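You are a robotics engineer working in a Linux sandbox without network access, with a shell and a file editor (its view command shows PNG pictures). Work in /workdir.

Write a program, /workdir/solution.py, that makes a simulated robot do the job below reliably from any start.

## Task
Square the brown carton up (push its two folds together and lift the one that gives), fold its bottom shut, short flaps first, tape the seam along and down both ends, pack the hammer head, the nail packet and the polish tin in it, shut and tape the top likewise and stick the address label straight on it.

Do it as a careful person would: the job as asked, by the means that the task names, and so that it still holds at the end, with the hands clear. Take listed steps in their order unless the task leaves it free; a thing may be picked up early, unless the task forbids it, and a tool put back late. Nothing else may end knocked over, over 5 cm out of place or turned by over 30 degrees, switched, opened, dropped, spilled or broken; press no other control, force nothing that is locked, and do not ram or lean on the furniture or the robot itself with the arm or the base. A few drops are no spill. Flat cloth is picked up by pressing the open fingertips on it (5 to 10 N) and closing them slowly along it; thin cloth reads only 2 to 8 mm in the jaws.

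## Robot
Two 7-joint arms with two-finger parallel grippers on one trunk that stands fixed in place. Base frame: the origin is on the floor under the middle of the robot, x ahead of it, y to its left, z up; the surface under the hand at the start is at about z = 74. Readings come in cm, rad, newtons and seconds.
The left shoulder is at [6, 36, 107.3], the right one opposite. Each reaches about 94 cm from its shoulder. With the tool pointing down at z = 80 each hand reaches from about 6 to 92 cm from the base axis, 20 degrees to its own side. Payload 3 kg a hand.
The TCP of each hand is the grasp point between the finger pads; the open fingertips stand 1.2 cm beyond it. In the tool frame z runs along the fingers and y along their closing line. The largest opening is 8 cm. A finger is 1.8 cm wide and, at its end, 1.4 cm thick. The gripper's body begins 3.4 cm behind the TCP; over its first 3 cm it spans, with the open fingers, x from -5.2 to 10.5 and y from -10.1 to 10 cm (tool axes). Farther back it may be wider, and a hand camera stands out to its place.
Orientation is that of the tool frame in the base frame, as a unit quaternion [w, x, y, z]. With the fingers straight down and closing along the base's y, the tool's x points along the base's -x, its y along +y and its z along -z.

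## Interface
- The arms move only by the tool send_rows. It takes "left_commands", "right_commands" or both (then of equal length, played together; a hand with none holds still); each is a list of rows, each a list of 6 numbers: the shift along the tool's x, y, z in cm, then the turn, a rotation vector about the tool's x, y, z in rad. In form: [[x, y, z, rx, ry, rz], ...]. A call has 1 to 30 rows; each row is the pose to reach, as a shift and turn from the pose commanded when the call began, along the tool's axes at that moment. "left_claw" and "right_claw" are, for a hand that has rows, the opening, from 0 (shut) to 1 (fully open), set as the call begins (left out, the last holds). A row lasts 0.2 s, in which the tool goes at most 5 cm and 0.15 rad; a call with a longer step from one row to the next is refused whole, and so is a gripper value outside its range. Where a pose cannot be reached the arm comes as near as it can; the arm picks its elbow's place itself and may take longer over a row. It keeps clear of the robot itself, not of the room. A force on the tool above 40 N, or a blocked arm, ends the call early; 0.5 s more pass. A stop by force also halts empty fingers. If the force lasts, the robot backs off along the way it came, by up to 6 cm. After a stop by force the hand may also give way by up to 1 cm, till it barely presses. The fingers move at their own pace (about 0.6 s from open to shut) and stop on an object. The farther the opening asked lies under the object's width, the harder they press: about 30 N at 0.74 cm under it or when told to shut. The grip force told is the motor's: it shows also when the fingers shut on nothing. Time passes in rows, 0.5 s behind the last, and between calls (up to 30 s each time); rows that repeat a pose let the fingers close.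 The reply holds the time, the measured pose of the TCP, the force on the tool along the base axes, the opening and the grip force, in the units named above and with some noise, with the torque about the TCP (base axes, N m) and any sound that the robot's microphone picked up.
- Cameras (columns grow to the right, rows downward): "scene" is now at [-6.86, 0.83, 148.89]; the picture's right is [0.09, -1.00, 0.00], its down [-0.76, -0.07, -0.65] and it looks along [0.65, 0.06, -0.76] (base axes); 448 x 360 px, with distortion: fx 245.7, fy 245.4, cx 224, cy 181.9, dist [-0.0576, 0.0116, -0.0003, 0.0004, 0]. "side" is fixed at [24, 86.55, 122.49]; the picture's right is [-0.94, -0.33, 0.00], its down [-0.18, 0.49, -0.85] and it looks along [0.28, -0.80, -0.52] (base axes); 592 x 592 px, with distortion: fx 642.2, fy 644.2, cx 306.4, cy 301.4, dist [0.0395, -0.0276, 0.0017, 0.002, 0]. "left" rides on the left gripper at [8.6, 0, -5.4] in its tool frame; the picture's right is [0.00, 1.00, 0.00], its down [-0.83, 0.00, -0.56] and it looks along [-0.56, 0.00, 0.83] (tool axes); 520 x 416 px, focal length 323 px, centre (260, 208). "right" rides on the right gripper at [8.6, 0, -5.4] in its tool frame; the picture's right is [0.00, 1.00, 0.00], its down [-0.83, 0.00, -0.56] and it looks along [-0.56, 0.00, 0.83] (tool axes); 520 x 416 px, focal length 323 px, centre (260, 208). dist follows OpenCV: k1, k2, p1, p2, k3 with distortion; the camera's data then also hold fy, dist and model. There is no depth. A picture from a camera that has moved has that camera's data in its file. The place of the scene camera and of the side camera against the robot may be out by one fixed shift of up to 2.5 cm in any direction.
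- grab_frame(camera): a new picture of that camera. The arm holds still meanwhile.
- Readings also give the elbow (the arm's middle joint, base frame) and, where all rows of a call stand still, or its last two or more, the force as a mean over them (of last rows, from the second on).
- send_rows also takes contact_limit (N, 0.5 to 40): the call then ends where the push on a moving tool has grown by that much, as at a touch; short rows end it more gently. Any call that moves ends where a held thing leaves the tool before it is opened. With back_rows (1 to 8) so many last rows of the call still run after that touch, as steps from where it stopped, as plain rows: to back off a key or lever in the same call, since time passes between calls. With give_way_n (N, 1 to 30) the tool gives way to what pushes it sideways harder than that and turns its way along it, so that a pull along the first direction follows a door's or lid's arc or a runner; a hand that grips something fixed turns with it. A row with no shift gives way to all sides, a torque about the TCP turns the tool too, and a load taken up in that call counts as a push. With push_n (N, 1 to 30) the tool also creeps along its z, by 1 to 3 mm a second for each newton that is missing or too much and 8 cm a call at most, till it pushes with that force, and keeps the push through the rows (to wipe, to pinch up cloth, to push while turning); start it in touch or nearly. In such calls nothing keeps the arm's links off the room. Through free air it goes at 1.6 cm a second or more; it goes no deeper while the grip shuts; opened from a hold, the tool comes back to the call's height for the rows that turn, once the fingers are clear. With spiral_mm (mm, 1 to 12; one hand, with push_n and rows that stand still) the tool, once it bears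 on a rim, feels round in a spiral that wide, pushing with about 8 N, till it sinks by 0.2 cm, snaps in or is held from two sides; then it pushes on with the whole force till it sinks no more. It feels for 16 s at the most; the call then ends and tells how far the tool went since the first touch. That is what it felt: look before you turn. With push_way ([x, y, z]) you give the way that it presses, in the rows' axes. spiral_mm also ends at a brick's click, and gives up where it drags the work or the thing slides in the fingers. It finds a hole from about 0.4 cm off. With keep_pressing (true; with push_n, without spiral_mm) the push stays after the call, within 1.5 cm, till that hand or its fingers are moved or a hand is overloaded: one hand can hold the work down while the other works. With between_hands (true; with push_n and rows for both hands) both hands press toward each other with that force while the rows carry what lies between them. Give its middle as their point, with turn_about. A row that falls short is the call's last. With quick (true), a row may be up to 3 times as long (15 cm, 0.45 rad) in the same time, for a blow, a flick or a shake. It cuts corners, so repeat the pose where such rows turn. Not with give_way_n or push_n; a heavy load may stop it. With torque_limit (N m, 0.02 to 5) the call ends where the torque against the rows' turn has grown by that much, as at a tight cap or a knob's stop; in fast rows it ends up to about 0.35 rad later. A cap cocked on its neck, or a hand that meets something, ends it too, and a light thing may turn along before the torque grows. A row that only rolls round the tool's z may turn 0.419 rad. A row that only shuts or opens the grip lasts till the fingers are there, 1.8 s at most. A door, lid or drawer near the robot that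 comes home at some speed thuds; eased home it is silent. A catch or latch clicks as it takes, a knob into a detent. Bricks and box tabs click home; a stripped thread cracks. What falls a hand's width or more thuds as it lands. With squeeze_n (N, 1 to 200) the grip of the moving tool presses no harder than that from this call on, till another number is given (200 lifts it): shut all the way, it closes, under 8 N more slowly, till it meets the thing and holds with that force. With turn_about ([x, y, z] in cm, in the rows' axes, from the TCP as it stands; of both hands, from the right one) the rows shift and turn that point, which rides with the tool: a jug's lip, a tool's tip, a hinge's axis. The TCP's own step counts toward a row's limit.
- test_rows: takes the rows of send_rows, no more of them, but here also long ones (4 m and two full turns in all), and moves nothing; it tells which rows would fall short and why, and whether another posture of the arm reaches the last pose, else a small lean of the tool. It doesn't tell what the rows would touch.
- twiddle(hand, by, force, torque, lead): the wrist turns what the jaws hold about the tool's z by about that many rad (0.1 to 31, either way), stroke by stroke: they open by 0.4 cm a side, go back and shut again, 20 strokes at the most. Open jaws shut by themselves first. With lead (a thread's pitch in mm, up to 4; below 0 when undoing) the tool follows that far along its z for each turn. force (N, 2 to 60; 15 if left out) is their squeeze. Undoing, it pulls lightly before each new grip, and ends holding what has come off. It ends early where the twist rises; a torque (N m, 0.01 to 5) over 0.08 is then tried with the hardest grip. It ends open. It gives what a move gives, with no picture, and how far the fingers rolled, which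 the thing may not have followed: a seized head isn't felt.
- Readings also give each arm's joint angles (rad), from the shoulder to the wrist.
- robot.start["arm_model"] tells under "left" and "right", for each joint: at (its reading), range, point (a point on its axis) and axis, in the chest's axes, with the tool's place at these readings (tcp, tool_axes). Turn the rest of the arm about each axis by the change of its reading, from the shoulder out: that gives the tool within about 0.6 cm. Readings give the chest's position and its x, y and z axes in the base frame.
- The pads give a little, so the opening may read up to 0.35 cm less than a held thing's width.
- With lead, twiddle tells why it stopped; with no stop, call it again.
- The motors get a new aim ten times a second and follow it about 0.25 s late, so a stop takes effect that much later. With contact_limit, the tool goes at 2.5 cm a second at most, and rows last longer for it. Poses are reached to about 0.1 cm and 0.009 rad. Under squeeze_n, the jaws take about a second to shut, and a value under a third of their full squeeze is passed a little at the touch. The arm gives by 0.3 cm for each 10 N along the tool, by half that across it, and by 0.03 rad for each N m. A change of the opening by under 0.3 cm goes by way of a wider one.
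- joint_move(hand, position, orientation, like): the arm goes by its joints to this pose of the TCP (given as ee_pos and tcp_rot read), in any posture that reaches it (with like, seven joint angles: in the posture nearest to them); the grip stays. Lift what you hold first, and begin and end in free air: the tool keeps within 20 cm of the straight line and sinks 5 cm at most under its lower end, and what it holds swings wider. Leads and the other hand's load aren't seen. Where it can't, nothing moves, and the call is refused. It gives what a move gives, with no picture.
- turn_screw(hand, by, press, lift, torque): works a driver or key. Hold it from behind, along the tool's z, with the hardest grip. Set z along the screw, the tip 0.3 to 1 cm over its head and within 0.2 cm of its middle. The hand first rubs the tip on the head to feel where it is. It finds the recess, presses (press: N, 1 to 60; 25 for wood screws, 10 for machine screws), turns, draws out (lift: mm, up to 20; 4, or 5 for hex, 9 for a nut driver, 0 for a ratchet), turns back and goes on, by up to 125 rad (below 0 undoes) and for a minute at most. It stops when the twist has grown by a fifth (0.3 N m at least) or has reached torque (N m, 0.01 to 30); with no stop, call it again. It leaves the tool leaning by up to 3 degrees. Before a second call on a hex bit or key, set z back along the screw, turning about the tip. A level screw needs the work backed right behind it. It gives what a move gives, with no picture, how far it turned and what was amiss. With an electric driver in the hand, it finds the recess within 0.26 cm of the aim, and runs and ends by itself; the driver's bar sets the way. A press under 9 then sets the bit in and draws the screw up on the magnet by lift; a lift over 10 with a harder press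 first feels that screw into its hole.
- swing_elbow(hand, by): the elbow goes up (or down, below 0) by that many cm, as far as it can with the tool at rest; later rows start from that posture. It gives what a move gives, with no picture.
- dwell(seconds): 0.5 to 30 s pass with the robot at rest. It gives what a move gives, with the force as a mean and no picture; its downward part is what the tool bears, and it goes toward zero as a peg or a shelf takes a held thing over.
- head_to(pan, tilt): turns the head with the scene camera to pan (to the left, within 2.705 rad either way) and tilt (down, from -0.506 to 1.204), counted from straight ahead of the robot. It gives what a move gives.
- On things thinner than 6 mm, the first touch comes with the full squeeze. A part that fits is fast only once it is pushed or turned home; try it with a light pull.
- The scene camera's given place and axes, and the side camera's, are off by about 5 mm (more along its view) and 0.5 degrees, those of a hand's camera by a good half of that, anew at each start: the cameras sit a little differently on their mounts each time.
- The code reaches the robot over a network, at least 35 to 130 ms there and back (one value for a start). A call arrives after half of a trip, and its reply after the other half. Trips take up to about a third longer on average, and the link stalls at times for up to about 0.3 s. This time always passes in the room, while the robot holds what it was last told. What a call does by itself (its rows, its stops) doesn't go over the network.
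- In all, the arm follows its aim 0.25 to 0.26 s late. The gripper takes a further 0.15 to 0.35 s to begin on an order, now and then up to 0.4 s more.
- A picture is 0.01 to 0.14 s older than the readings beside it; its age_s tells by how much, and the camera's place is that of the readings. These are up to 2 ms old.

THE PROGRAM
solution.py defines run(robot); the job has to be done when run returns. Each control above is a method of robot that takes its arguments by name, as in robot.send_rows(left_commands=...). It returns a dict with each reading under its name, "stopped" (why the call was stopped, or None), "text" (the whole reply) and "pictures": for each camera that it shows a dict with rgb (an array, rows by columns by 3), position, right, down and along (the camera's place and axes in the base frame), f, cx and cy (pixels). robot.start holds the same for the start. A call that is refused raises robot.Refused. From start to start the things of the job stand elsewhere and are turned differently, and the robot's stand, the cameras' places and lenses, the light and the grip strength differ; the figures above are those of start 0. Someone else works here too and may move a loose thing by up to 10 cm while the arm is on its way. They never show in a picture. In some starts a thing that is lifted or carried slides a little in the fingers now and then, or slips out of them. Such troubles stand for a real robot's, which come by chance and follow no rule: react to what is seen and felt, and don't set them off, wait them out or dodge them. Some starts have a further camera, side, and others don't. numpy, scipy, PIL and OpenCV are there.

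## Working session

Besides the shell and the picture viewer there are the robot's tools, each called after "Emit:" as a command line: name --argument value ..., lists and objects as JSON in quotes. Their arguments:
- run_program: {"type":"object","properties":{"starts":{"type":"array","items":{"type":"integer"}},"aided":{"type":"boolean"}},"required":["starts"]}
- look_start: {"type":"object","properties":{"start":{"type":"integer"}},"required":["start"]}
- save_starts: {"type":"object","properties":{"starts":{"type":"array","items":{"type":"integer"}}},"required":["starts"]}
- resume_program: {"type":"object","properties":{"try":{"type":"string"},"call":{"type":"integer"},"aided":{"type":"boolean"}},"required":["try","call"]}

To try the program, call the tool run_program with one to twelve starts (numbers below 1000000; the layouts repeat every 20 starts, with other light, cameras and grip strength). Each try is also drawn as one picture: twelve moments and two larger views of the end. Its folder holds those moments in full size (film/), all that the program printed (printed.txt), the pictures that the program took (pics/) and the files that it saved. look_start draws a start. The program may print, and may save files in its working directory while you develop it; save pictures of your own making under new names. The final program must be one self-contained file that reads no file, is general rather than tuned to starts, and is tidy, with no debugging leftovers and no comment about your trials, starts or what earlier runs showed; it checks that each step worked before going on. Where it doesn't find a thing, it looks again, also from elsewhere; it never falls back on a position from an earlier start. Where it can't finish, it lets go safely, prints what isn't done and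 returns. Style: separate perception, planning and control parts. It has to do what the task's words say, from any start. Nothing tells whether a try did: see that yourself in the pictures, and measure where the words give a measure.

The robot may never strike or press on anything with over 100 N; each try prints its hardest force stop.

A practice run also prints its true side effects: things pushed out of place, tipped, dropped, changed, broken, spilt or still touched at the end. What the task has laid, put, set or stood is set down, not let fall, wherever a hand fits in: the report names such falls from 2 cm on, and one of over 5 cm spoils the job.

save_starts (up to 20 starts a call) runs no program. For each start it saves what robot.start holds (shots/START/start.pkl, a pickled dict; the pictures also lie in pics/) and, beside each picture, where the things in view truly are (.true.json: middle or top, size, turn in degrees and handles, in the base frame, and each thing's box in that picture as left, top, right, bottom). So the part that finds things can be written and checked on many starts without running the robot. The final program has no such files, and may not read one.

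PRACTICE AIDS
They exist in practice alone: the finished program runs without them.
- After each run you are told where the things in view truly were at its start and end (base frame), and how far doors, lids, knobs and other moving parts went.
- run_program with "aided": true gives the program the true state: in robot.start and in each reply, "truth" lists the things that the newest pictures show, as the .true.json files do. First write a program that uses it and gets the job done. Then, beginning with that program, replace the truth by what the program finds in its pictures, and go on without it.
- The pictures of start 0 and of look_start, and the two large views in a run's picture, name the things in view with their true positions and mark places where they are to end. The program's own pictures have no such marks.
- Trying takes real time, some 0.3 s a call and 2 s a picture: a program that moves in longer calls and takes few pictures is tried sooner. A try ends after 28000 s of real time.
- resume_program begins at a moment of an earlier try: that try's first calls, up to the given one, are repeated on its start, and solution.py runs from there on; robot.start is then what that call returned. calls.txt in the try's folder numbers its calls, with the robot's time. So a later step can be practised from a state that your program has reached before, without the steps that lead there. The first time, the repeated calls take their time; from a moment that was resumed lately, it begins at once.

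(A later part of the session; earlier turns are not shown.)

```bash
cd /workdir; cat src/d_planning.py
```

```text
# ======================================================================================================
# Planning: poses in the carton's frame, unless a function says otherwise
# ======================================================================================================

LYING_PLACE, STANDING_PLACE = vec(0, -3, 0), vec(4, -3, 0)      # from where the carton lay flat
HEADROOM, CARRY_HEIGHT = 9.0, 15.0
# Viewpoints for both hands: x, y from the middle, z, heading, tilt.
SURVEY = ((42, 26, 46, 0, 0), (48, 22, 46, 0, 12), (44, 30, 42, 55, 36), (66, 28, 45, 105, 25))
SECOND_SURVEY = ((44, 46, 44, 10, 14), (62, 42, 46, 20, 22), (40, 21, 50, 25, 22))
PACKING = {HAMMER: (3.5, 2.7, 0), PACKET: (3.3, -2.0, 0), TIN: (-4.0, -0.5, 180)}   # x, y and yaw of the hand


def viewpoint(eye, heading, tilt):
    """Pose that puts the hand's camera at eye, looking toward a heading at a tilt from the vertical."""
    axes = rot(EZ, heading) @ rot(EY, CAMERA_TILT - tilt) @ upright()
    return np.asarray(eye, float) - axes @ CAMERA_AT, axes


def survey_poses(x, aside, z, heading, tilt):
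    return {hand: viewpoint((x, side * aside, z), -side * heading, tilt) for hand, side in SIDE.items()}


def lookout_frame(site):
    return Frame(np.maximum(site.origin, (47, -np.inf, 0)))


def lookout_poses():
    """Two views from opposite corners that show all four walls."""
    return {hand: viewpoint(eye, bearing(-eye), 42) for hand, eye in (('left', vec(-9, 24, 37)), ('right', vec(13, -24, 37)))}


def end_viewpoints(stance):
    """The left hand's view of the far end and the right hand's view of the near end."""
    eyes = {hand: vec(21 * side, 17 * side, stance.top + 19) for hand, side in SIDE.items()}
    return {hand: viewpoint(eyes[hand], bearing(END * SIDE[hand] * EX - eyes[hand]), tilt) for hand, tilt in (('left', 22), ('right', 36))}


def easiest_yaw(hand, pose):
    """The yaw at which the wrist is in the middle of its range, for a pose's place and tilt (base frame)."""
    return bearing(pose[0] - SHOULDER[hand]) - SIDE[hand] * np.interp(np.linalg.norm(tilt_and_yaw(pose[1])[0]), (20, 55), (43, -10))


def wrist_turn(hand, pose):
    return wrap(tilt_and_yaw(pose[1])[1] - easiest_yaw(hand, pose))


def travel_way(hand, start, goal, height):
    """Poses (base frame) up to a height, across with the wrist turning within its range, and down to the goal."""
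    ends = [vec(*pose[0][:2], max(pose[0][2], height)) for pose in (start, goal)]
    tilts = [tilt_and_yaw(pose[1])[0] for pose in (start, goal)]
    yaws = [easiest_yaw(hand, pose) + wrist_turn(hand, pose) for pose in (start, goal)]

    def blend(pair, share):
        return pair[0] + (pair[1] - pair[0]) * share

    return [(blend(ends, t), rot(blend(tilts, t), 1.0) @ upright(blend(yaws, t))) for t in (0, 1 / 3, 2 / 3, 1)] + [goal]


# ---- squaring up

OPENING = np.array([
    # wall angle, tilt of the lower wall, its shift, left lean, right lean, how far the fold lies up the right fingers, squeeze
    (7, 0, 0, 8, -4, 0.5, 0.72), (14, 0, 0, 8, -2, 0.6, 0.6), (24, 0, 0, 8, 0, 0.7, 0.28), (30, 0, 0, 8, 0, 0.75, 0.22), (32, 0, -7, 8, 0, 0.75, 0.2),
    (50, 0, -10, 25, 0, 0.75, 0.15), (65, 0, -10, 45, 0, 0.9, 0.1), (80, 0, -10, 48, 0, 2, 0.1),
    (100, 18, -10, 60, 0, 2, 0.1), (134, 38.4, -10, 73, 13, 2, 0.1)])
FOLD_GIVE = 0.042       # cm that each hand and fold give for a newton
EASING = np.array([OPENING[-1], (101, 16, -10, 65, 5, 2, 0), (85, 10, -10, 60, 0, 2, 0)])


def fold_grip(gap, lift=0.0):
    """Fingertips at the flat carton's two folds, a gap from each."""
    return {'left': tip_at((0, FLAT_HALF + gap, 0.42 + lift), lean(-EY, 8, True), TIP_HALF),
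            'right': tip_at((0, -FLAT_HALF - gap, 0.35 + lift), lean(EY, -4, False), -TIP_HALF)}


def opening_poses(angle, tilt, shift, left_lean, right_lean, lag, squeeze):
    rise = angle - tilt
    along, normal = vec(0, -cos(rise), sin(rise)), vec(0, sin(rise), cos(rise))
    lower_fold = vec(0, FLAT_HALF - LENGTH + shift, 0.38)
    left_fold, right_fold = lower_fold + LENGTH * vec(0, cos(tilt), sin(tilt)), lower_fold + WIDTH * along
    raised = 2 * TIP_HALF * sin(min(left_lean, 48)) - np.interp(angle, (7, 24), (0.22, 0.05))
    on_wall = max((raised - CARD * cos(rise)) / sin(rise), 0) * along + CARD * normal
    return {'left': tip_at(left_fold + vec(0, on_wall[1] - squeeze, raised), lean(-EY, left_lean, True), TIP_HALF),
            'right': tip_at(right_fold + vec(0, squeeze - CARD * sin(rise), 0), lean(EY, right_lean, False), -TIP_HALF, TIP_REACH - lag)}


def reopening_keys(angle, middle):
    """The keys for a carton that lies part open, with its middle at some y."""
    first = vec(*[np.interp(angle, OPENING[:, 0], column) for column in OPENING.T])
    first[2] = middle - WIDTH / 2 * (1 - cos(angle))
    return np.vstack([first, OPENING[OPENING[:, 0] > angle + 3]])


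def opening_way(keys):
    moments = []
    for first, second in zip(keys, keys[1:]):
        count = int(max(np.abs(second - first)[[0, 2, 3]] / (2, 1, 4))) + 1
        moments += [opening_poses(*key) for key in np.linspace(first, second, count + 1)[1:]]
    return together(*moments)


# ---- turning the carton over between the hands

def standing_grip(share, gap):
    """Fingertips on the short walls, from the carton's middle, at a share of the quarter turn that stands it up."""
    turn = rot(EY, 90 * share)
    return {hand: tip_at(turn @ vec(-1.8, side * (END + gap), 2.2), turn @ rot(EY, -43) @ lean(-side * EY, 58, True), TIP_HALF)
            for hand, side in SIDE.items()}


def overturning_grip(share, gap):
    """Fingertips on the long walls, from the carton's middle, at a share of the half turn; they roll on the walls to stay off the table."""
    turn, tilt = rot(EY, 180 * share), np.interp(share, (0, 0.2, 0.8, 1), (36, 72, 108, 128))
    edge = TIP_HALF * np.sign(tilt - 90)
    return {hand: tip_at(turn @ vec(0, side * (FLANK + gap), -1.3 - edge), turn @ lean(-side * EY, tilt, False), edge)
            for hand, side in SIDE.items()}


def held_at(frame, grip):
    return {hand: frame.pose(pose) for hand, pose in grip.items()}


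def flap_pinch(height):
    """The left hand astride the long flap on its side."""
    return vec(0, WIDTH / 2 + CARD / 2, BOTTOM_UP.long_hinge + height), upright()


# ---- folding flaps; reach is the contact's distance from the hinge

def on_flap(hinge, outward, angle, reach, axes, corners, face=1):
    """Pose in which the foremost of some fingertip corners (tool frame) touches a flap's outer (1) or inner (-1) face."""
    along, normal = flap_axes(outward, angle)
    corners = np.asarray(corners, float) @ axes.T
    depth = (CARD if face > 0 else 0) - face * (face * corners @ normal).min()
    return hinge + along * (reach - corners.mean(axis=0) @ along) + normal * depth, axes


TIP_EDGES = ((TIP_HALF, 0, TIP_REACH), (-TIP_HALF, 0, TIP_REACH))


def short_flap_poses(stance, angle, reach):
    """Each open hand folds a short flap with its inner finger: the bottom's with the seam across, the top's with it ahead."""
    poses = {}
    for hand, side in SIDE.items():
        outward, camera, tilt = (side * EX, side * EY, 5) if stance is UPRIGHT else (-side * EX, -EY, 15)
        axes = tool_axes(-outward * sin(tilt) - EZ * cos(tilt), camera)
        inner_tip = [(0, -np.sign(axes[:, 1] @ outward) * y, TIP_REACH) for y in (FULL_OPENING / 2, FULL_OPENING / 2 + FINGER)]
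        poses[hand] = on_flap(outward * LENGTH / 2 + EZ * stance.short_hinge, outward, angle, reach, axes, inner_tip)
    return poses


def long_hinge(stance, side, x=0.0):
    return vec(x, side * WIDTH / 2, stance.long_hinge)


def long_flap_poses(stance, angle, reach):
    """Both hands fold the long flaps near the far end, which leaves room for the left hand to straddle the seam."""
    return {hand: on_flap(long_hinge(stance, side, x), side * EY, angle, reach, lean(-side * EY, tilt, False), TIP_EDGES)
            for hand, side, x, tilt in (('left', 1, 2, 30), ('right', -1, 7.5, 45))}


def splaying_poses(angle, reach):
    tilt = np.interp(angle, (-120, -30), (10, 25))
    return {hand: on_flap(long_hinge(UPRIGHT, side), side * EY, angle, reach, lean(-side * EY, tilt, False), TIP_EDGES, -1)
            for hand, side in SIDE.items()}


def raising_poses(angle, reach):
    """The fingers wedge themselves under the spread flaps' edges and lean over as these rise."""
    tilt, upper_side = np.interp(angle, (-85, -40), (32, 55)), [(TIP_HALF, 0, TIP_REACH), (TIP_HALF, 0, TIP_REACH - 2)]
    return {hand: on_flap(long_hinge(UPRIGHT, side), side * EY, angle, reach, lean(-side * EY, tilt, True), upper_side)
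            for hand, side in SIDE.items()}


def holding_pose(height):
    """The open left hand reaches over its spread flap, with a finger on each short top flap."""
    return tip_at((0, 3.6, UPRIGHT.short_hinge + height), lean(-EY, 18, False), TIP_HALF)


FOLDING_DRIFT = (0, 0.6, 0), -3.5    # folding the long flaps takes the empty carton back from this shift and turn
STRADDLE_OPENING = 6.4


def straddling_pose(stance, angle, reach):
    """The left hand folds its flap with the outer finger, so that the other finger comes down across the seam."""
    return on_flap(long_hinge(stance, 1, -7), EY, angle, reach, lean(EX, 6, False), [(TIP_HALF, STRADDLE_OPENING / 2, TIP_REACH)])


def steadying_way(stance):
    """The left hand goes from astride the seam to a place on the lid beside the tape's way."""
    beside = tip_at((0, 5.6, stance.top), lean(-EY, 58, True), -TIP_HALF)
    astride = straddling_pose(stance, 90, 3.8)
    return [shifted(astride, by) for by in ((0, 0, 2), (0, 6, 2))] + [shifted(beside, by) for by in ((-6, 2, 2.5), (0, 0, 1.5), (0, 0, 0.4))]


# ---- taping

HANGING = np.column_stack([-EZ, EX, -EY])       # the gun's axes at tilt 0
FAR_TILT, TOP_TILT, EDGE_TILT, NEAR_TILT = 0.0, -5.0, -48.0, -68.0
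TAPE_PRESSURE, MOST_GIVE, MOST_TWIST = 4.9, 1.0, 27.0
SLIDE = 0.022           # cm that the gun slides along its handle for each degree by which it is twisted in the fingers


@dataclass(frozen=True)
class Seat:
    """How the gun sits in the fingers: how far it has slid out of them, and how far the hand is turned on past it."""
    slid: float = 0.0
    twist: float = 0.0

    def lever(self, tilt):
        """From the TCP to the roller; at tilt 0 the gun hangs straight down, and above 0 its handle leans toward +x."""
        return rot(EY, tilt) @ HANGING @ (ROLLER + self.slid * EX - GUN_GRIP[0])

    def pose(self, x, z, tilt, y=0.0):
        """The hand's pose that puts the roller at (x, y, z)."""
        return vec(x, y, z) - self.lever(tilt), rot(EY, tilt + self.twist) @ HANGING @ GUN_GRIP[1]

    def roller(self, pose):
        """The (x, z, tilt) of the roller for a pose of the hand."""
        tilt = -bearing(pose[1][[0, 2], 1]) - self.twist
        return *(pose[0] + self.lever(tilt))[[0, 2]], tilt


def roller_give(tilt):
    """How far (cm per N) the roller gives to an end wall: the wrist twists under the gun's lever."""
    return 0.03 + 0.12 * cos(tilt + 10) ** 2


def leg_end(stance):
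    """Height at which the tape begins and ends; the two seams' legs do not meet."""
    return stance.top - 4.4


def taping_keys(stance):
    """The outline of the roller's way as (x, z, tilt, y): in from the right, down the far end, over the top, down the near end, out."""
    x, top, low = END + ROLLER_RADIUS, stance.top, leg_end(stance)
    return [(x + 1.2, top + 4, FAR_TILT, -12), (x + 1.2, top + 2, FAR_TILT), (x + 1.2, low, FAR_TILT), (x, top + 1, TOP_TILT), (5, top + 1, TOP_TILT),
            (-END, top + 1, EDGE_TILT), (-x - 0.8, top, NEAR_TILT), (-x, low, NEAR_TILT), (-x - 1, low, -35),
            (-x - 2.5, low, -35), (-x - 2.5, top + 3, -30), (4, top + 4, -20, -4)]


def cutting_key(wall, z, tilt):
    """The gun tipped up on the near wall, with whichever of roller and blade is foremost on it."""
    return wall - max(ROLLER_RADIUS, 2.55 * cos(tilt) + 1.05 * sin(tilt)), z, tilt


# ---- labelling

LABEL_PLACE = vec(0, 3.7, UPRIGHT.top)
LABEL_PITCH, LABEL_ASIDE = 42.0, 1.2


def label_axes(pitch):
    """The left hand holding the label's end from behind and from the left, the label pointing along +x and down by a pitch."""
    return rot(EY, pitch) @ tool_axes(EX * cos(50) - EY * sin(50), -EY * cos(50) - EX * sin(50))


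def label_scoop():
    """In the feeder's frame: the open fingers around the label's end, and the shut ones with that end bent up."""
    along, normal = rot(EY, LABEL_PITCH) @ EX, rot(EY, LABEL_PITCH) @ EZ
    held = vec(LABEL_ON_FEEDER - 1.5, LABEL_ASIDE, FEEDER_TOP) - 2.86 * along
    return (held - 1.2 * normal + 0.65 * along, label_axes(LABEL_PITCH)), (held, label_axes(LABEL_PITCH))


def label_laying_pose(behind, above):
    """The left hand, behind and above the place of the label's far end."""
    return LABEL_PLACE + vec(4.5 - behind, LABEL_ASIDE, above), label_axes(45)


def label_pinning_pose(height):
    return tip_at(LABEL_PLACE + vec(3.1, -1.2, height), lean(EY, 25, False), TIP_HALF)


# ---- keeping clear

AMPLE_ROOM = 2.5
DRAG_OPENING = 0.6


def cloud(parts, spacing=1.4):
    """Points that fill the upright boxes around some parts."""
    return np.vstack([box(*[np.linspace(low, high, 2 + int((high - low) / spacing)) for low, high in zip(part.min(axis=0), part.max(axis=0))])
                      for part in parts])


def hand_points(pose, opening):
    return pose[0] + cloud(hand_boxes(opening)) @ pose[1].T


def thinned(points):
    return np.unique(np.round(points / 0.7), axis=0) * 0.7


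class Obstacles:
    """Tells how far points keep from some parts."""

    def __init__(self, parts):
        self.faces = [np.unique(ConvexHull(part).equations.round(4), axis=0) for part in parts]

    def distances(self, points):
        nearest = np.full(points.shape[:-1], np.inf)
        for faces in self.faces:
            nearest = np.minimum(nearest, (points @ faces[:, :3].T + faces[:, 3]).max(axis=-1))
        return nearest

    def clearance(self, points):
        return self.distances(points).min()


def ease(arm, frames, way, obstacles):
    """For each frame, how easy a way given in it is for an arm's joints and its wrist: 1 is ample, below 0 it is impossible."""
    room, wrists = arm.rehearse(frames, way)
    gap = np.minimum(obstacles.distances(wrists), wrists[..., 2] - TABLE_HEIGHT).min(axis=0) - Arm.WRIST_RADIUS
    return np.minimum(room / 0.25, gap / AMPLE_ROOM)


def inside_table(table, point):
    return cv2.pointPolygonTest(table, tuple(map(float, point[:2])), True)


class Work:
    """A part of the job, in its own frame: the hands' ways, the space that they and their loads pass, and where the carton stands."""

    def __init__(self, moves, loads, footprint):
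        self.ways = [(hand, [lookout_poses()[hand], (vec(0, 18 * SIDE[hand], 28), upright()), shifted(way[0], 10 * EZ), *way])
                     for move in moves for hand, way in move.items()]
        points = np.vstack([hand_points(pose, 5) for move in moves for way in move.values() for pose in filled_in(way, 3.0, 0.2)] + loads)
        self.space = thinned(points[(points[:, 2] < 9.5) | (points[:, 0] > 10 + 0.5 * points[:, 2])])
        self.low_space = self.space[self.space[:, 2] < 7]
        self.footprint = footprint

    def room(self, frame, obstacles, table):
        support = min(inside_table(table, corner) for corner in frame.to_base(self.footprint))
        return min(obstacles.clearance(frame.to_base(self.space)), support + 1)

    def best_frame(self, arms, obstacles, table, yaws, cost):
        """Where the work has most room both on the table and in the joints, and that room (1 is ample); cost(frame) tells good places apart."""
        frames = [Frame(vec(x, y, TABLE_HEIGHT), yaw) for x in range(36, 66, 3) for y in range(-6, 22, 3) for yaw in yaws]
        for refined in (False, True):
            room = np.minimum([self.room(frame, obstacles, table) / AMPLE_ROOM for frame in frames], 1)
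            frames, room = zip(*[pair for pair in zip(frames, room) if pair[1] > room.max() - 1])
            reach = np.minimum(np.min([ease(arms[hand], frames, way, obstacles) for hand, way in self.ways], axis=0), 1.5)
            k = np.argmax(np.minimum(room, reach) + 0.2 * (room + reach) - [cost(frame) for frame in frames])
            if refined:
                return frames[k], min(room[k], reach[k])
            frames = [Frame(frames[k].origin + (x, y, 0), frames[k].yaw + turn) for x, y, turn in box(range(-2, 3), range(-2, 3), (-2.5, 0, 2.5))]


def squaring_work():
    """From the flat carton to its short bottom flaps."""
    lying, standing = Frame(LYING_PLACE + FLANK * EZ), Frame(STANDING_PLACE + BOTTOM_UP.middle * EZ)
    moves = [together(fold_grip(1.1), *[opening_poses(*key) for key in OPENING]),
             together(held_at(lying, standing_grip(0, 2)), held_at(standing, standing_grip(1, 1.5))),
             together(*[held_at(Frame(STANDING_PLACE, -90), short_flap_poses(BOTTOM_UP, *key)) for key in ((-15, 5.5), (90, 3.3), (165, 3.2))])]
    tube = box((-TUBE_HALF, TUBE_HALF + STANDING_PLACE[0]), (-END - 3, END - 3), (0, 10))
    return Work(moves, [cloud(FLAT.parts), cloud([tube, tube * (0.8, 1, 0.5) + (0, -5, 2)])], box((-7, 11.5), (-17, 17), (0,)))


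def seam_work():
    """From the long bottom flaps to the label."""
    moves, loads = [], []
    gun = (cloud(GUN.bulk) - GUN_GRIP[0]) @ GUN_GRIP[1]
    for stance in (BOTTOM_UP, UPRIGHT):
        folding = together(*[long_flap_poses(stance, *key) for key in ((-45, 6), (93, 4))])
        taping = [Seat().pose(*key) for key in taping_keys(stance)]
        folding['left'] += [long_flap_poses(stance, -10, 8)['left'], straddling_pose(stance, -10, 8), *steadying_way(stance)]
        moves += [folding, {'right': taping}]
        loads += [position + gun @ axes.T for position, axes in taping]
    moves += [together(*[held_at(Frame(height * EZ), overturning_grip(*key)) for height, *key in (
                  (BOTTOM_UP.middle, 0, 1.5), (17.5, 0, 0), (17.5, 0.2, 0), (17, 0.5, 0), (16, 0.8, 0), (15, 1, 0), (UPRIGHT.middle, 1, 1))]),
              together(*[splaying_poses(*key) for key in ((10, 6), (-50, 4.2), (-110, 4.2), (-155, 4.2))]),
              together(*[raising_poses(*key) for key in ((SPREAD[0], 8), (SPREAD[0], 6.4), (-50, 6), (10, 5.5))]),
              together(*[short_flap_poses(UPRIGHT, *key) for key in ((-15, 5.5), (30, 4.5), (90, 3.3), (140, 3.2))]),
              {'left': [label_laying_pose(5.9, 8), label_laying_pose(7.8, 3.5)]}]
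    loads += [cloud([box((-END, END), (-FLANK - 3, FLANK + 3), (0, 3)), box((-END, END), (-FLANK - FLAP, FLANK + FLAP), (5, 9))])]
    return Work(moves, loads, box((-END, END), (-FLANK, FLANK), (0,)))


def plan_slide(start, goal, fixed, loose, table):
    """Frames that take the flat carton to a goal: straight, or by way of a place with room to turn it."""
    outline = cloud([box((-TUBE_HALF, TUBE_HALF), (y,), (1,)) for y in (-FLAT_HALF, FLAT_HALF)]
                    + [box((x,), (-FLAT_HALF, FLAT_HALF), (1,)) for x in (-TUBE_HALF, TUBE_HALF)])
    hindrances = ((10, Obstacles(fixed)), (1, Obstacles(loose)))

    def frames(stops):
        return [first.toward(second, share) for first, second in zip(stops, stops[1:])
                for share in np.linspace(0, 1, 2 + int(first.gap(second) + abs(second.yaw - first.yaw) / 3))[1:]]

    def cost(way):
        return sum(0.05 + max(0, 6 - inside_table(table, frame.origin)) ** 2
                   + sum(weight * max(0, 2 - obstacles.clearance(frame.to_base(outline))) ** 2 for weight, obstacles in hindrances) for frame in way)

    turning_places = [goal.origin + (x, y, 0) for x in range(-6, 9, 2) for y in range(-8, 9, 2)]
    way = min([frames([start, goal])] + [frames([start, Frame(place, start.yaw), Frame(place, goal.yaw), goal]) for place in turning_places], key=cost)
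    return way, np.vstack([frame.to_base(cloud(FLAT.parts, 2.0)) for frame in way])


def sliding_poses(turn, height):
    """Both hands on the flat carton, placed so that they keep side by side while it turns."""
    line = BASE.moved(turn=turn / 2)
    return {hand: line.pose(tip_at((0, side * 9, height), upright(-side * 90))) for hand, side in SIDE.items()}


def grasp_width(thing):
    return thing.size[1] if thing in ITEMS else GUN_HANDLE


def grasp_opening(thing):
    return min(grasp_width(thing) + 2.4, FULL_OPENING)


def overlooking(thing, pose, height):
    """The pose from which a hand sees a thing before it goes down to a pose."""
    return pose[0] + height * EZ, pose[1] if thing in ITEMS else upright(tilt_and_yaw(pose[1])[1])


def plan_grasps(thing, places, obstacles, arms, spare=0.0):
    """For each place of a thing, the hand and its pose (base frame) for lifting it there with room to spare (cm), or None."""
    turns, pose = range(0, 360, 30 if thing is TIN else 180), (vec(0, 0, thing.size[2] - 0.4), upright())
    if thing not in ITEMS:
        turns, pose, arms = (0,), GUN_GRIP if thing is GUN else FLIPPED_GRIP, {'right': arms['right']}
    frames, points = [place.moved(turn=turn) for place in places for turn in turns], hand_points(pose, grasp_opening(thing))
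    room = np.array([obstacles.clearance(frame.to_base(points)) for frame in frames])
    options = [[] for _ in places]
    for hand, arm in arms.items():
        reach = ease(arm, frames, [shifted(pose, 16 * EZ), pose], obstacles)
        for k in np.flatnonzero((room > 0.5 + spare) & (reach > 0.35 + 0.3 * spare)):
            merit = min(room[k], 1.5) + 0.5 * min(reach[k], 2) + 0.01 * SIDE[hand] * frames[k].origin[1]
            options[k // len(turns)].append((merit, hand, frames[k].pose(pose)))
    return [max(found, key=lambda option: option[0])[1:] if found else None for found in options]


def fingertips_down(axes):
    """The pose in which the lowest part of the nearly shut fingertips is at the origin."""
    corners = box((-TIP_HALF, TIP_HALF), (-FINGER - DRAG_OPENING / 2, FINGER + DRAG_OPENING / 2), (TIP_REACH,)) @ axes.T
    return -corners[corners[:, 2] < corners[:, 2].min() + 0.01].mean(axis=0), axes


class Dragging:
    """Finds ways of dragging a thing under the fingertips, each as the hand, its pose (base frame) and the shift."""

    def __init__(self, thing, place, obstacles, arms):
        self.thing, self.place, self.obstacles, self.arms = thing, place, obstacles, arms
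        frames = [place.moved(thing.size[2] * EZ, turn) for turn in range(0, 360, 30)]
        itself, holds = Obstacles(place.place(thing.bulk)), []
        for hand, tilt in itertools.product(arms, ((0, 0, 0), (0, 16, 0), (0, 30, 0), (25, 0, 0), (-25, 0, 0))):
            pose = fingertips_down(rot(tilt, 1.0) @ upright())
            for frame, easy in zip(frames, ease(arms[hand], frames, [shifted(pose, 14 * EZ), pose], obstacles)):
                if easy > 0.35 and itself.clearance(hand_points(frame.pose(pose), DRAG_OPENING)) > -0.3:
                    awkward = np.linalg.norm(tilt) / 30 - min(easy, 2) + (thing is GUN) * 2 * cos(frame.yaw - place.yaw)
                    holds.append((awkward, hand, frame.pose(pose)))
        self.holds = [hold[1:] for hold in sorted(holds, key=lambda hold: hold[0])]

    def to_where(self, table, good):
        """The shortest way to a place that good(places) accepts, or None."""
        body = self.place.to_base(cloud(self.thing.bulk))
        needed = min(self.obstacles.clearance(body), 1.0) - 0.05
        shifts = [distance * vec(cos(heading), sin(heading), 0) for distance in range(3, 27, 2) for heading in range(0, 360, 15)]
        shifts = [shift for shift in shifts if inside_table(table, self.place.origin + shift) > 5 and self._room(body, shift) > needed]
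        return self._first(itertools.compress(shifts, shifts and good([Frame(self.place.origin + shift, self.place.yaw) for shift in shifts])))

    def to_topple(self, table):
        """A way that pulls the gun over from its edge: onto its plate if there is room, or else to the other side. Or None."""
        to_plate = np.sign(self.thing.others[0][:, 1].mean())
        sides = [side for side in (to_plate, -to_plate) if inside_table(table, self.place.to_base(11 * side * EY)) > 0
                 and self.obstacles.clearance(self.place.to_base(cloud(self.thing.bulk) @ rot(EX, 90 * side) + vec(0, 2.5 * side, 3))) > -1]
        return self._first(7.0 * side * self.place.axes[:, 1] for side in sides)

    def _room(self, points, shift):
        return min(self.obstacles.clearance(points + share * shift) for share in np.linspace(0, 1, 2 + int(np.linalg.norm(shift) / 2)))

    def _first(self, shifts):
        for shift, (hand, pose) in itertools.product(shifts, self.holds):
            if (self._room(hand_points(pose, DRAG_OPENING), shift) > 0.7
                    and ease(self.arms[hand], [BASE], [pose, shifted(pose, shift)], self.obstacles)[0] > 0.35):
                return hand, pose, shift
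        return None


def laying_way():
    """In the frame where the gun is to lie: the hand that it hangs from sets its nose on the table and lays it down on its plate."""
    return [(vec(14.7 - 4 * cos(pitch), GUN_GRIP[0][1], 0) + rot(EY, pitch) @ vec(-23.5, 0, 3.1) + 4.5 * sin(pitch) * EZ,
             lean(EX, np.interp(pitch, (0, 50), (20, 50)), True)) for pitch in range(80, -1, -8)]


def plan_laying(near, obstacles, table, arms):
    """A frame near another, where the right hand can lay the hanging gun down and take it up again, or None."""
    way, body = laying_way(), cloud(GUN.bulk, 2.5)
    space = thinned(np.vstack([1.2 * body, *[hand_points(pose, 4) for pose in way[::5]]]))
    frames = [near.moved((x, y, 0), turn) for x, y, turn in box(range(-16, 17, 4), range(-16, 17, 4), range(-180, 180, 30))]
    frames = [frame for frame in frames if inside_table(table, frame.origin) > 9 and inside_table(table, frame.to_base(ROLLER)) > 6
              and obstacles.clearance(frame.to_base(space)) > 1.5]
    if frames:
        graspable = np.array([grasp is not None for grasp in plan_grasps(GUN, frames, obstacles, arms, 0.9)])
        frames = list(itertools.compress(frames, graspable & (ease(arms['right'], frames, [shifted(way[0], 18 * EZ), *way], obstacles) > 0.8)))
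    return min(frames, key=lambda frame: frame.gap(near) + 0.1 * abs(frame.yaw - near.yaw), default=None)
```

```bash
cd /workdir; cat src/e_control.py src/dev.py
```

```text
# ======================================================================================================
# Control
# ======================================================================================================

class Trouble(Exception):
    """A step did not go as planned."""


class Short(Trouble):
    """An arm could not reach a pose."""


class Hands:
    """Moves the two hands along lists of poses and keeps track of what they were last told."""

    ROWS_PER_CALL = 30
    STIFFNESS = 33.0        # N for each cm that a hand gives
    TWIST = 0.03            # rad that it gives for each N m

    def __init__(self, robot):
        self.robot = robot
        self.reading = robot.start
        self.aim = {hand: self.pose(hand) for hand in SIDE}

    def pose(self, hand):
        w, x, y, z = self.reading[hand + '_tcp_rot']
        return vec(*self.reading[hand + '_ee_pos']), Rotation.from_quat([x, y, z, w]).as_matrix()

    def force(self, hand):
        return vec(*self.reading[hand + '_ft_force'])

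    def torque(self, hand):
        return vec(*self.reading[hand + '_ft_torque'])

    def load(self, *hands):
        return max(np.linalg.norm(self.force(hand)) for hand in hands)

    def width(self, hand):
        return self.reading[hand + '_grip_width']

    def heard(self, sound):
        return any(sound in line for line in self.reading['text'].splitlines() if line.startswith('heard'))

    def view(self, hand):
        return View.of(hand, self.robot.grab_frame(camera=hand)['pictures'][hand])

    def wait(self, seconds):
        self._order('dwell', seconds=seconds)

    def unloaded_pose(self, hand):
        """The measured pose less what the hand gives under its load."""
        position, axes = self.pose(hand)
        if self.load(hand) < 2.5:
            return position, axes
        twist = Rotation.from_rotvec(-self.TWIST * self.torque(hand)).as_matrix()
        return position - self.force(hand) / self.STIFFNESS, twist @ axes

    def move(self, frame=BASE, step=4.5, swing=0.14, hold=1, opening=None, limits=None, **ways):
        """Move hands together through their poses (left=[...], right=[...]), given in a frame.

        step (cm) and swing (rad) bound a row, hold rows end the move, opening (cm) is set as it begins and limits go
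        to send_rows. Returns whether a contact limit ended the move; any other stop raises Trouble.
        """
        limits, corrected = limits or {}, False
        ways = {hand: [frame.pose(pose) for pose in way] for hand, way in ways.items()}
        claws = {} if opening is None else {hand + '_claw': float(np.clip(opening / FULL_OPENING, 0, 1)) for hand in ways}
        while True:
            paths = self._paths(ways, step, swing, hold)
            part = {hand: path[:self.ROWS_PER_CALL] for hand, path in paths.items()}
            self._order('send_rows', **{hand + '_commands': self._rows(hand, poses) for hand, poses in part.items()}, **claws, **limits)
            stopped = self.reading['stopped']
            strayed = [hand for hand, poses in part.items() if not self._arrive(hand, poses[-1], limits.get('push_way'))]
            if stopped and 'contact_limit' in limits and 'as much as was asked' in self.reading['text']:
                return True
            if stopped:
                raise Trouble(f'a move was stopped ({stopped})')
            if strayed and (limits or corrected):
                raise Short('an arm fell short')
            if not strayed and len(paths[next(iter(paths))]) <= self.ROWS_PER_CALL:
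                return False
            ways, corrected = {hand: path[self.ROWS_PER_CALL:] or path[-1:] for hand, path in paths.items()}, bool(strayed)

    def go(self, hand, *poses, **options):
        return self.move(**options, **{hand: poses})

    def shift(self, hand, *offsets, frame=BASE, **options):
        """Move one hand by offsets from its aim, along a frame's axes."""
        return self.go(hand, *[shifted(self.aim[hand], frame.axes @ offset) for offset in offsets], **options)

    def travel(self, height, frame=BASE, opening=None, hold=1, **goals):
        """Bring hands to their goals by way of a height (base frame). Arms that get stuck up there go on by their joints."""
        ways = {hand: travel_way(hand, self.aim[hand], frame.pose(goal), height) for hand, goal in goals.items()}
        try:
            self.move(opening=opening, hold=hold, **ways)
        except Short:
            if min(self.aim[hand][0][2] for hand in ways) < height - 4:
                raise
            for hand, way in ways.items():
                self.go_by_joints(hand, way[-2])
            self.move(hold=hold, **{hand: way[-2:] for hand, way in ways.items()})

    def grip(self, hand, opening, rows=5):
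        self.go(hand, opening=opening, hold=rows)

    def touch(self, hand, pose, force, frame=BASE, step=0.4):
        """Move toward a pose until the hand meets something; returns whether it did."""
        return self.go(hand, pose, frame=frame, step=step, limits={'contact_limit': force})

    def bear_down(self, hand, force):
        """Lower a hand onto something hard until it presses with about a force; returns whether it met anything."""
        met = self.touch(hand, shifted(self.aim[hand], -3 * EZ), 2.5, step=0.25)
        for _ in range(2 * met):
            self.shift(hand, (self.force(hand)[2] - force) / self.STIFFNESS * EZ, step=0.1, hold=3)
        return met

    def push(self, force, way=-EZ, frame=BASE, keep=False, hold=5, step=0.6, swing=0.05, **ways):
        """Go through poses, or stand, while pressing with a force; way is along the frame's axes."""
        limits = {'push_n': force, 'push_way': (self.aim[next(iter(ways))][1].T @ frame.axes @ way).tolist()}
        self.move(frame, step, swing, hold, limits={**limits, 'keep_pressing': True} if keep else limits, **ways)

    def go_by_joints(self, hand, pose):
        """Take an arm through free air to a pose in an easy posture, if it can get there."""
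        x, y, z, w = Rotation.from_matrix(pose[1]).as_quat().tolist()
        with contextlib.suppress(Trouble):
            self._order('joint_move', hand=hand, position=pose[0].tolist(), orientation=[w, x, y, z], like=Arm.EASY.tolist())
        self.aim[hand] = self.pose(hand)

    def unwind(self, hand):
        """Bring an arm that stands in free air back to an easy posture if it has wound itself up."""
        if np.abs(vec(*self.reading[hand + '_joint angles'])[[2, 4]]).max() > 0.5:
            self.go_by_joints(hand, self.aim[hand])

    def raise_elbow(self, hand):
        self._order('swing_elbow', hand=hand, by=30)

    def _order(self, control, **arguments):
        try:
            self.reading = getattr(self.robot, control)(**arguments)
        except self.robot.Refused as refusal:
            raise Trouble(f'a move was refused ({refusal})') from refusal

    def _paths(self, ways, step, swing, hold):
        paths = {hand: [] for hand in ways}
        last = {hand: self.aim[hand] for hand in ways}
        for k in range(max(len(way) for way in ways.values())):
            goal = {hand: way[k] if k < len(way) else last[hand] for hand, way in ways.items()}
            count = max(steps_needed(last[hand], goal[hand], step, swing) for hand in ways)
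            for hand in ways:
                paths[hand] += [between(last[hand], goal[hand], share) for share in np.linspace(0, 1, count + 1)[1:]]
            last = goal
        return {hand: path + [last[hand]] * hold for hand, path in paths.items()}

    def _rows(self, hand, poses):
        position, axes = self.aim[hand]
        return [(axes.T @ (p - position)).tolist() + rotation_between(axes, r).tolist() for p, r in poses]

    def _arrive(self, hand, goal, push_way):
        """Bring the aim up to date after a call, so that it does not drift; returns whether the hand came to its goal."""
        position, axes = self.unloaded_pose(hand)
        if push_way is not None:
            way = self.aim[hand][1] @ push_way
            goal = shifted(goal, way * (way @ (position - goal[0])))
        load = self.load(hand)
        arrived = (np.linalg.norm(position - goal[0]) < 0.9 + 0.03 * load
                   and np.linalg.norm(rotation_between(axes, goal[1])) < 0.06 + 0.003 * load)
        trust = 1.0 if self.reading['stopped'] or not arrived else 0.4 * (load < 2.5)
        self.aim[hand] = between(goal, (position, axes), trust)
        return arrived


# ---------------- dev harness (not part of the final file) ----------------
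import pickle, base64, time, traceback, zlib
np.set_printoptions(precision=1, suppress=True, linewidth=200)
RANGE = np.array([[-2.9, -1.76, -2.9, 0.07, -2.9, -0.6, -3.6], [2.9, 1.76, 2.9, 3.07, 2.9, 3.1, 2.1]])
THINGS = {t.name: t for t in (HAMMER, PACKET, TIN, GUN, FEEDER, LABEL, LEAFLET, FLAT)}
def fs(f): return 'None' if f is None else '(%.1f,%.1f,%.1f)' % (*f.origin[:2], f.yaw)
class Tap:
    def __init__(s, robot, calls=0):
        s.r = robot; s.start = dict(robot.start); s.start.setdefault('pictures', {}); s.start.setdefault('arm_model', ARM_MODEL); s.Refused = robot.Refused; s.calls = calls; s.stage = '-'; s.f = open('log.txt', 'w')
        s.truth = {}; s.shots = []; s.now = {}; s.job = None
    def log(s, *a): print(*a, file=s.f, flush=True)
    def __getattr__(s, name):
        fn = getattr(s.r, name)
        def call(**k):
            s.calls += 1
            try: rep = fn(**k)
            except Exception as e: s.log(s.calls, s.stage, name, 'REFUSED', e); raise
            if name == 'grab_frame':
                T = rep.get('truth') or []; T = T['things'] if isinstance(T, dict) else T
                s.now = {t['name']: t for t in T}; s.truth.update(s.now)
                s.shots.append(dict(call=s.calls, stage=s.stage, truth=s.now, state=pack_state(s.job))); pickle.dump(s.shots, open('shots.pkl', 'wb'))
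                s.log(s.calls, s.stage, 'picture', k['camera']); return rep
            if 'left_ee_pos' not in rep: return rep
            notes = [l[:150] for l in rep['text'].split('\n') if not l.startswith(('time_s', 'left_', 'right_', 'chest', 'head pan', 'stops so far')) and 'joints allow' not in l]
            o = ''; K = s.job.carton.frame if s.job.carton and not DROPS else Frame(vec(0, 0, 74))
            for h in SIDE:
                if name == 'send_rows' and h + '_commands' not in k and np.linalg.norm(rep[h + '_ft_force']) < 2.5: continue
                q = np.array(rep[h + '_joint angles']); m = np.minimum(q - RANGE[0], RANGE[1] - q)
                o += ' %s%s F%s T%.2f w%.2f%s' % (h[0].upper(), K.to_local(rep[h + '_ee_pos']), K.axes.T @ rep[h + '_ft_force'], np.linalg.norm(rep[h + '_ft_torque']), rep[h + '_grip_width'], ' LIM%s' % q if m.min() < 0.12 else ' q%s e%s' % (q, np.array(rep[h + '_elbow'])) if JOINTS and h == 'right' else '')
            s.log(s.calls, s.stage, name[:4], ''.join(x[0] for x in ('push_n', 'contact_limit') if x in k), o.replace('[ ', '[').replace('  ', ' '), rep['stopped'] or '', notes or '')
            return rep
        return call
    def angles(s):
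        return ' '.join(sorted('%s=%.0f' % (''.join(w[0] for w in n.split()[2:]), t['now']) for n, t in s.truth.items() if 'now' in t))
    def true_carton(s):
        T = s.now
        for p, q in (('brown carton', 'brown carton back wall'), ('brown carton left wall', 'brown carton right wall')):
            if p in T and q in T:
                a, b = vec(*T[p]['centre']), vec(*T[q]['centre']); return '(%.1f,%.1f,%.1f)' % (*((a + b) / 2)[:2], wrap(bearing(a - b) + (90 if p == 'brown carton' else 0) + 45, 180) - 45)
def pack_state(j):
    if DROPS and j.carton: j = __import__('copy').copy(j); j.carton = None
    f = lambda F: F and (F.origin.tolist(), float(F.yaw))
    if j.cameras is None: return None
    return dict(mounts={h: m.tolist() for h, m in j.cameras.mounts.items()}, colour={h: m.tolist() for h, m in j.cameras.table_colour.items()}, table=None if j.table is None else j.table.tolist(), site=f(j.site),
                places={t.name: f(F) for t, F in j.places.items()}, carton=j.carton and (f(j.carton.frame), [float(b) for b in j.carton.bends], j.carton.stance and j.carton.stance.middle))
def unpack_state(j, S):
    f = lambda F: F and Frame(vec(*F[0]), F[1])
    j.cameras = Cameras.__new__(Cameras); j.cameras.mounts = {h: vec(*m) for h, m in S['mounts'].items()}; j.cameras.table_colour = {h: np.float32(m) for h, m in S['colour'].items()}
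    j.table = S['table'] and np.float32(S['table']); j.site = f(S['site']); j.places = {THINGS[n]: f(F) for n, F in S['places'].items()}
    c = S['carton']; j.carton = c and Carton(f(c[0]), tuple(c[1]), {None: None, BOTTOM_UP.middle: BOTTOM_UP, UPRIGHT.middle: UPRIGHT}[c[2]])
class DevHands(Hands):
    def move(s, *a, **k):
        s.ROWS_PER_CALL = FILM[1] if s.robot.stage in FILM[0] and 'limits' not in k else 30
        return super().move(*a, **k)
    def _rows(s, hand, poses):
        if s.ROWS_PER_CALL < 30 and s.robot.calls != getattr(s, 'filmed', 0): s.robot.grab_frame(camera=FILM[2]); s.filmed = s.robot.calls
        return super()._rows(hand, poses)
    def _paths(s, ways, *a):
        paths = super()._paths(ways, *a); n = len(next(iter(paths.values()))); worst = 99; room = 99
        fixed = Obstacles([p for t, F in s.job.places.items() if t in (LEAFLET, FEEDER) for p in F.place(t.bulk)])
        for k in sorted(set(range(0, n, 3)) | {n - 1}):
            P = {h: paths[h][k] if h in paths else s.aim[h] for h in SIDE}
            if np.linalg.norm(P['left'][0] - P['right'][0]) < 40:
                worst = min(worst, Obstacles([P['left'][0] + b @ P['left'][1].T for b in hand_boxes(s.width('left'))]).clearance(hand_points(P['right'], s.width('right'))))
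            for h in paths: room = min(room, fixed.clearance(hand_points(P[h], s.width(h))))
        if worst < 3 or room < 1.5: s.robot.log('      near: hands %.1f fixed %.1f' % (worst, room))
        return paths
class DevJob(Job):
    def note(s, *a): s.tap.log('   NOTE', *a); print(*a)
    def find(s, thing, views, reach=None):
        r = super().find(thing, views, reach); T = [t for n, t in s.tap.truth.items() if n.endswith(thing.name)]
        s.tap.log('   found', thing.name, fs(r), [(t['centre'][:2], t['yaw'], t.get('tilt')) for t in T] if thing is not FLAT else ''); return r
    def persist(s, name, step):
        def logged(f):
            def g():
                try: return f()
                except Trouble as trouble:
                    s.tap.log('   TROUBLE', str(trouble)[:200], [f.name for f in traceback.extract_tb(trouble.__traceback__)][1:]); print('call', s.tap.calls, end=' '); s.troubles += 1
                    if s.troubles >= TRIES: print(name, str(trouble)[:200]); raise StopIteration
                    raise
            return g
        s.recover = logged(lambda: Job.recover(s)); return super().persist(name, logged(step))
    troubles = 0
    def look_for_gun(s):
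        r = None
        try: r = super().look_for_gun(); return r
        finally:
            T = s.tap.truth.get('red tape gun', {}); s.tap.log('   GUN', r and ((GUN, *FALLEN).index(r), fs(s.places[r])), find_dropped_gun.scores, np.round(find_dropped_gun.contrast, 2).tolist(), 'true', T.get('centre'), T.get('yaw'), T.get('tilt'))
    def drop_practice(s):
        rng = np.random.default_rng(int(1e3 * abs(s.places[FLAT].origin[0] + s.cameras.mounts['left'][0]))); s.site = Frame(s.places[FLAT].origin)
        s.carton = None; s.rests[GUN] = s.places[GUN]; home = s.rests[GUN]; H = s.hands
        class Dummy: bulk = s.places[FLAT].place(FLAT.bulk)
        s.carton = Dummy; del s.places[FLAT]
        for _ in range(DROPS):
            s.pick_up(GUN, 17); up = (vec(min(H.aim['right'][0][0], 62), H.aim['right'][0][1], 74 + 26), home.pose(GUN_GRIP)[1]); H.travel(100, right=(vec(*home.pose(GUN_GRIP)[0][:2], 100), up[1]))
            goal = Frame(home.origin + (-8, 0, 0), 5).pose(Seat().pose(0, 14, 0)); H.go('right', between(H.aim['right'], goal, rng.uniform(0.45, 1)), hold=0); H.grip('right', 8); s.held = None; H.wait(1)
            s.tap.log('   DROPPED'); s.right_gun()
        s.take_gun = lambda: s.pick_up(GUN, 17); s.return_gun()
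    def look_at_carton(s, *a):
        try: return super().look_at_carton(*a)
        finally: s.tap.log('   carton', s.carton and fs(s.carton.frame), s.carton and np.round(s.carton.bends), 'true', s.tap.true_carton(), s.tap.angles())
def run(robot):
    tap = Tap(robot, RESUME['call'] if RESUME else 0); job = tap.job = DevJob(tap); job.tap = tap; states = {}; job.hands = DevHands(tap); job.hands.job = job
    if RESUME: unpack_state(job, RESUME['state'])
    steps = job.steps(); steps.insert(1, ('-', job.drop_practice if DROPS else lambda: None))
    for k, (name, step) in enumerate(steps):
        if k < (RESUME['step'] if RESUME else 0) or k > LAST: continue
        tap.stage = 's%d' % k; tap.log('==', k, name, 'site', fs(job.site)); states[k] = dict(step=k, call=tap.calls, state=pack_state(job)); pickle.dump(states, open('states.pkl', 'wb'))
        try: job.persist(name, step)
        except (StopIteration, Trouble): return
    states[k + 1] = dict(step=k + 1, call=tap.calls, state=pack_state(job)); pickle.dump(states, open('states.pkl', 'wb')); print('done', tap.calls)
```

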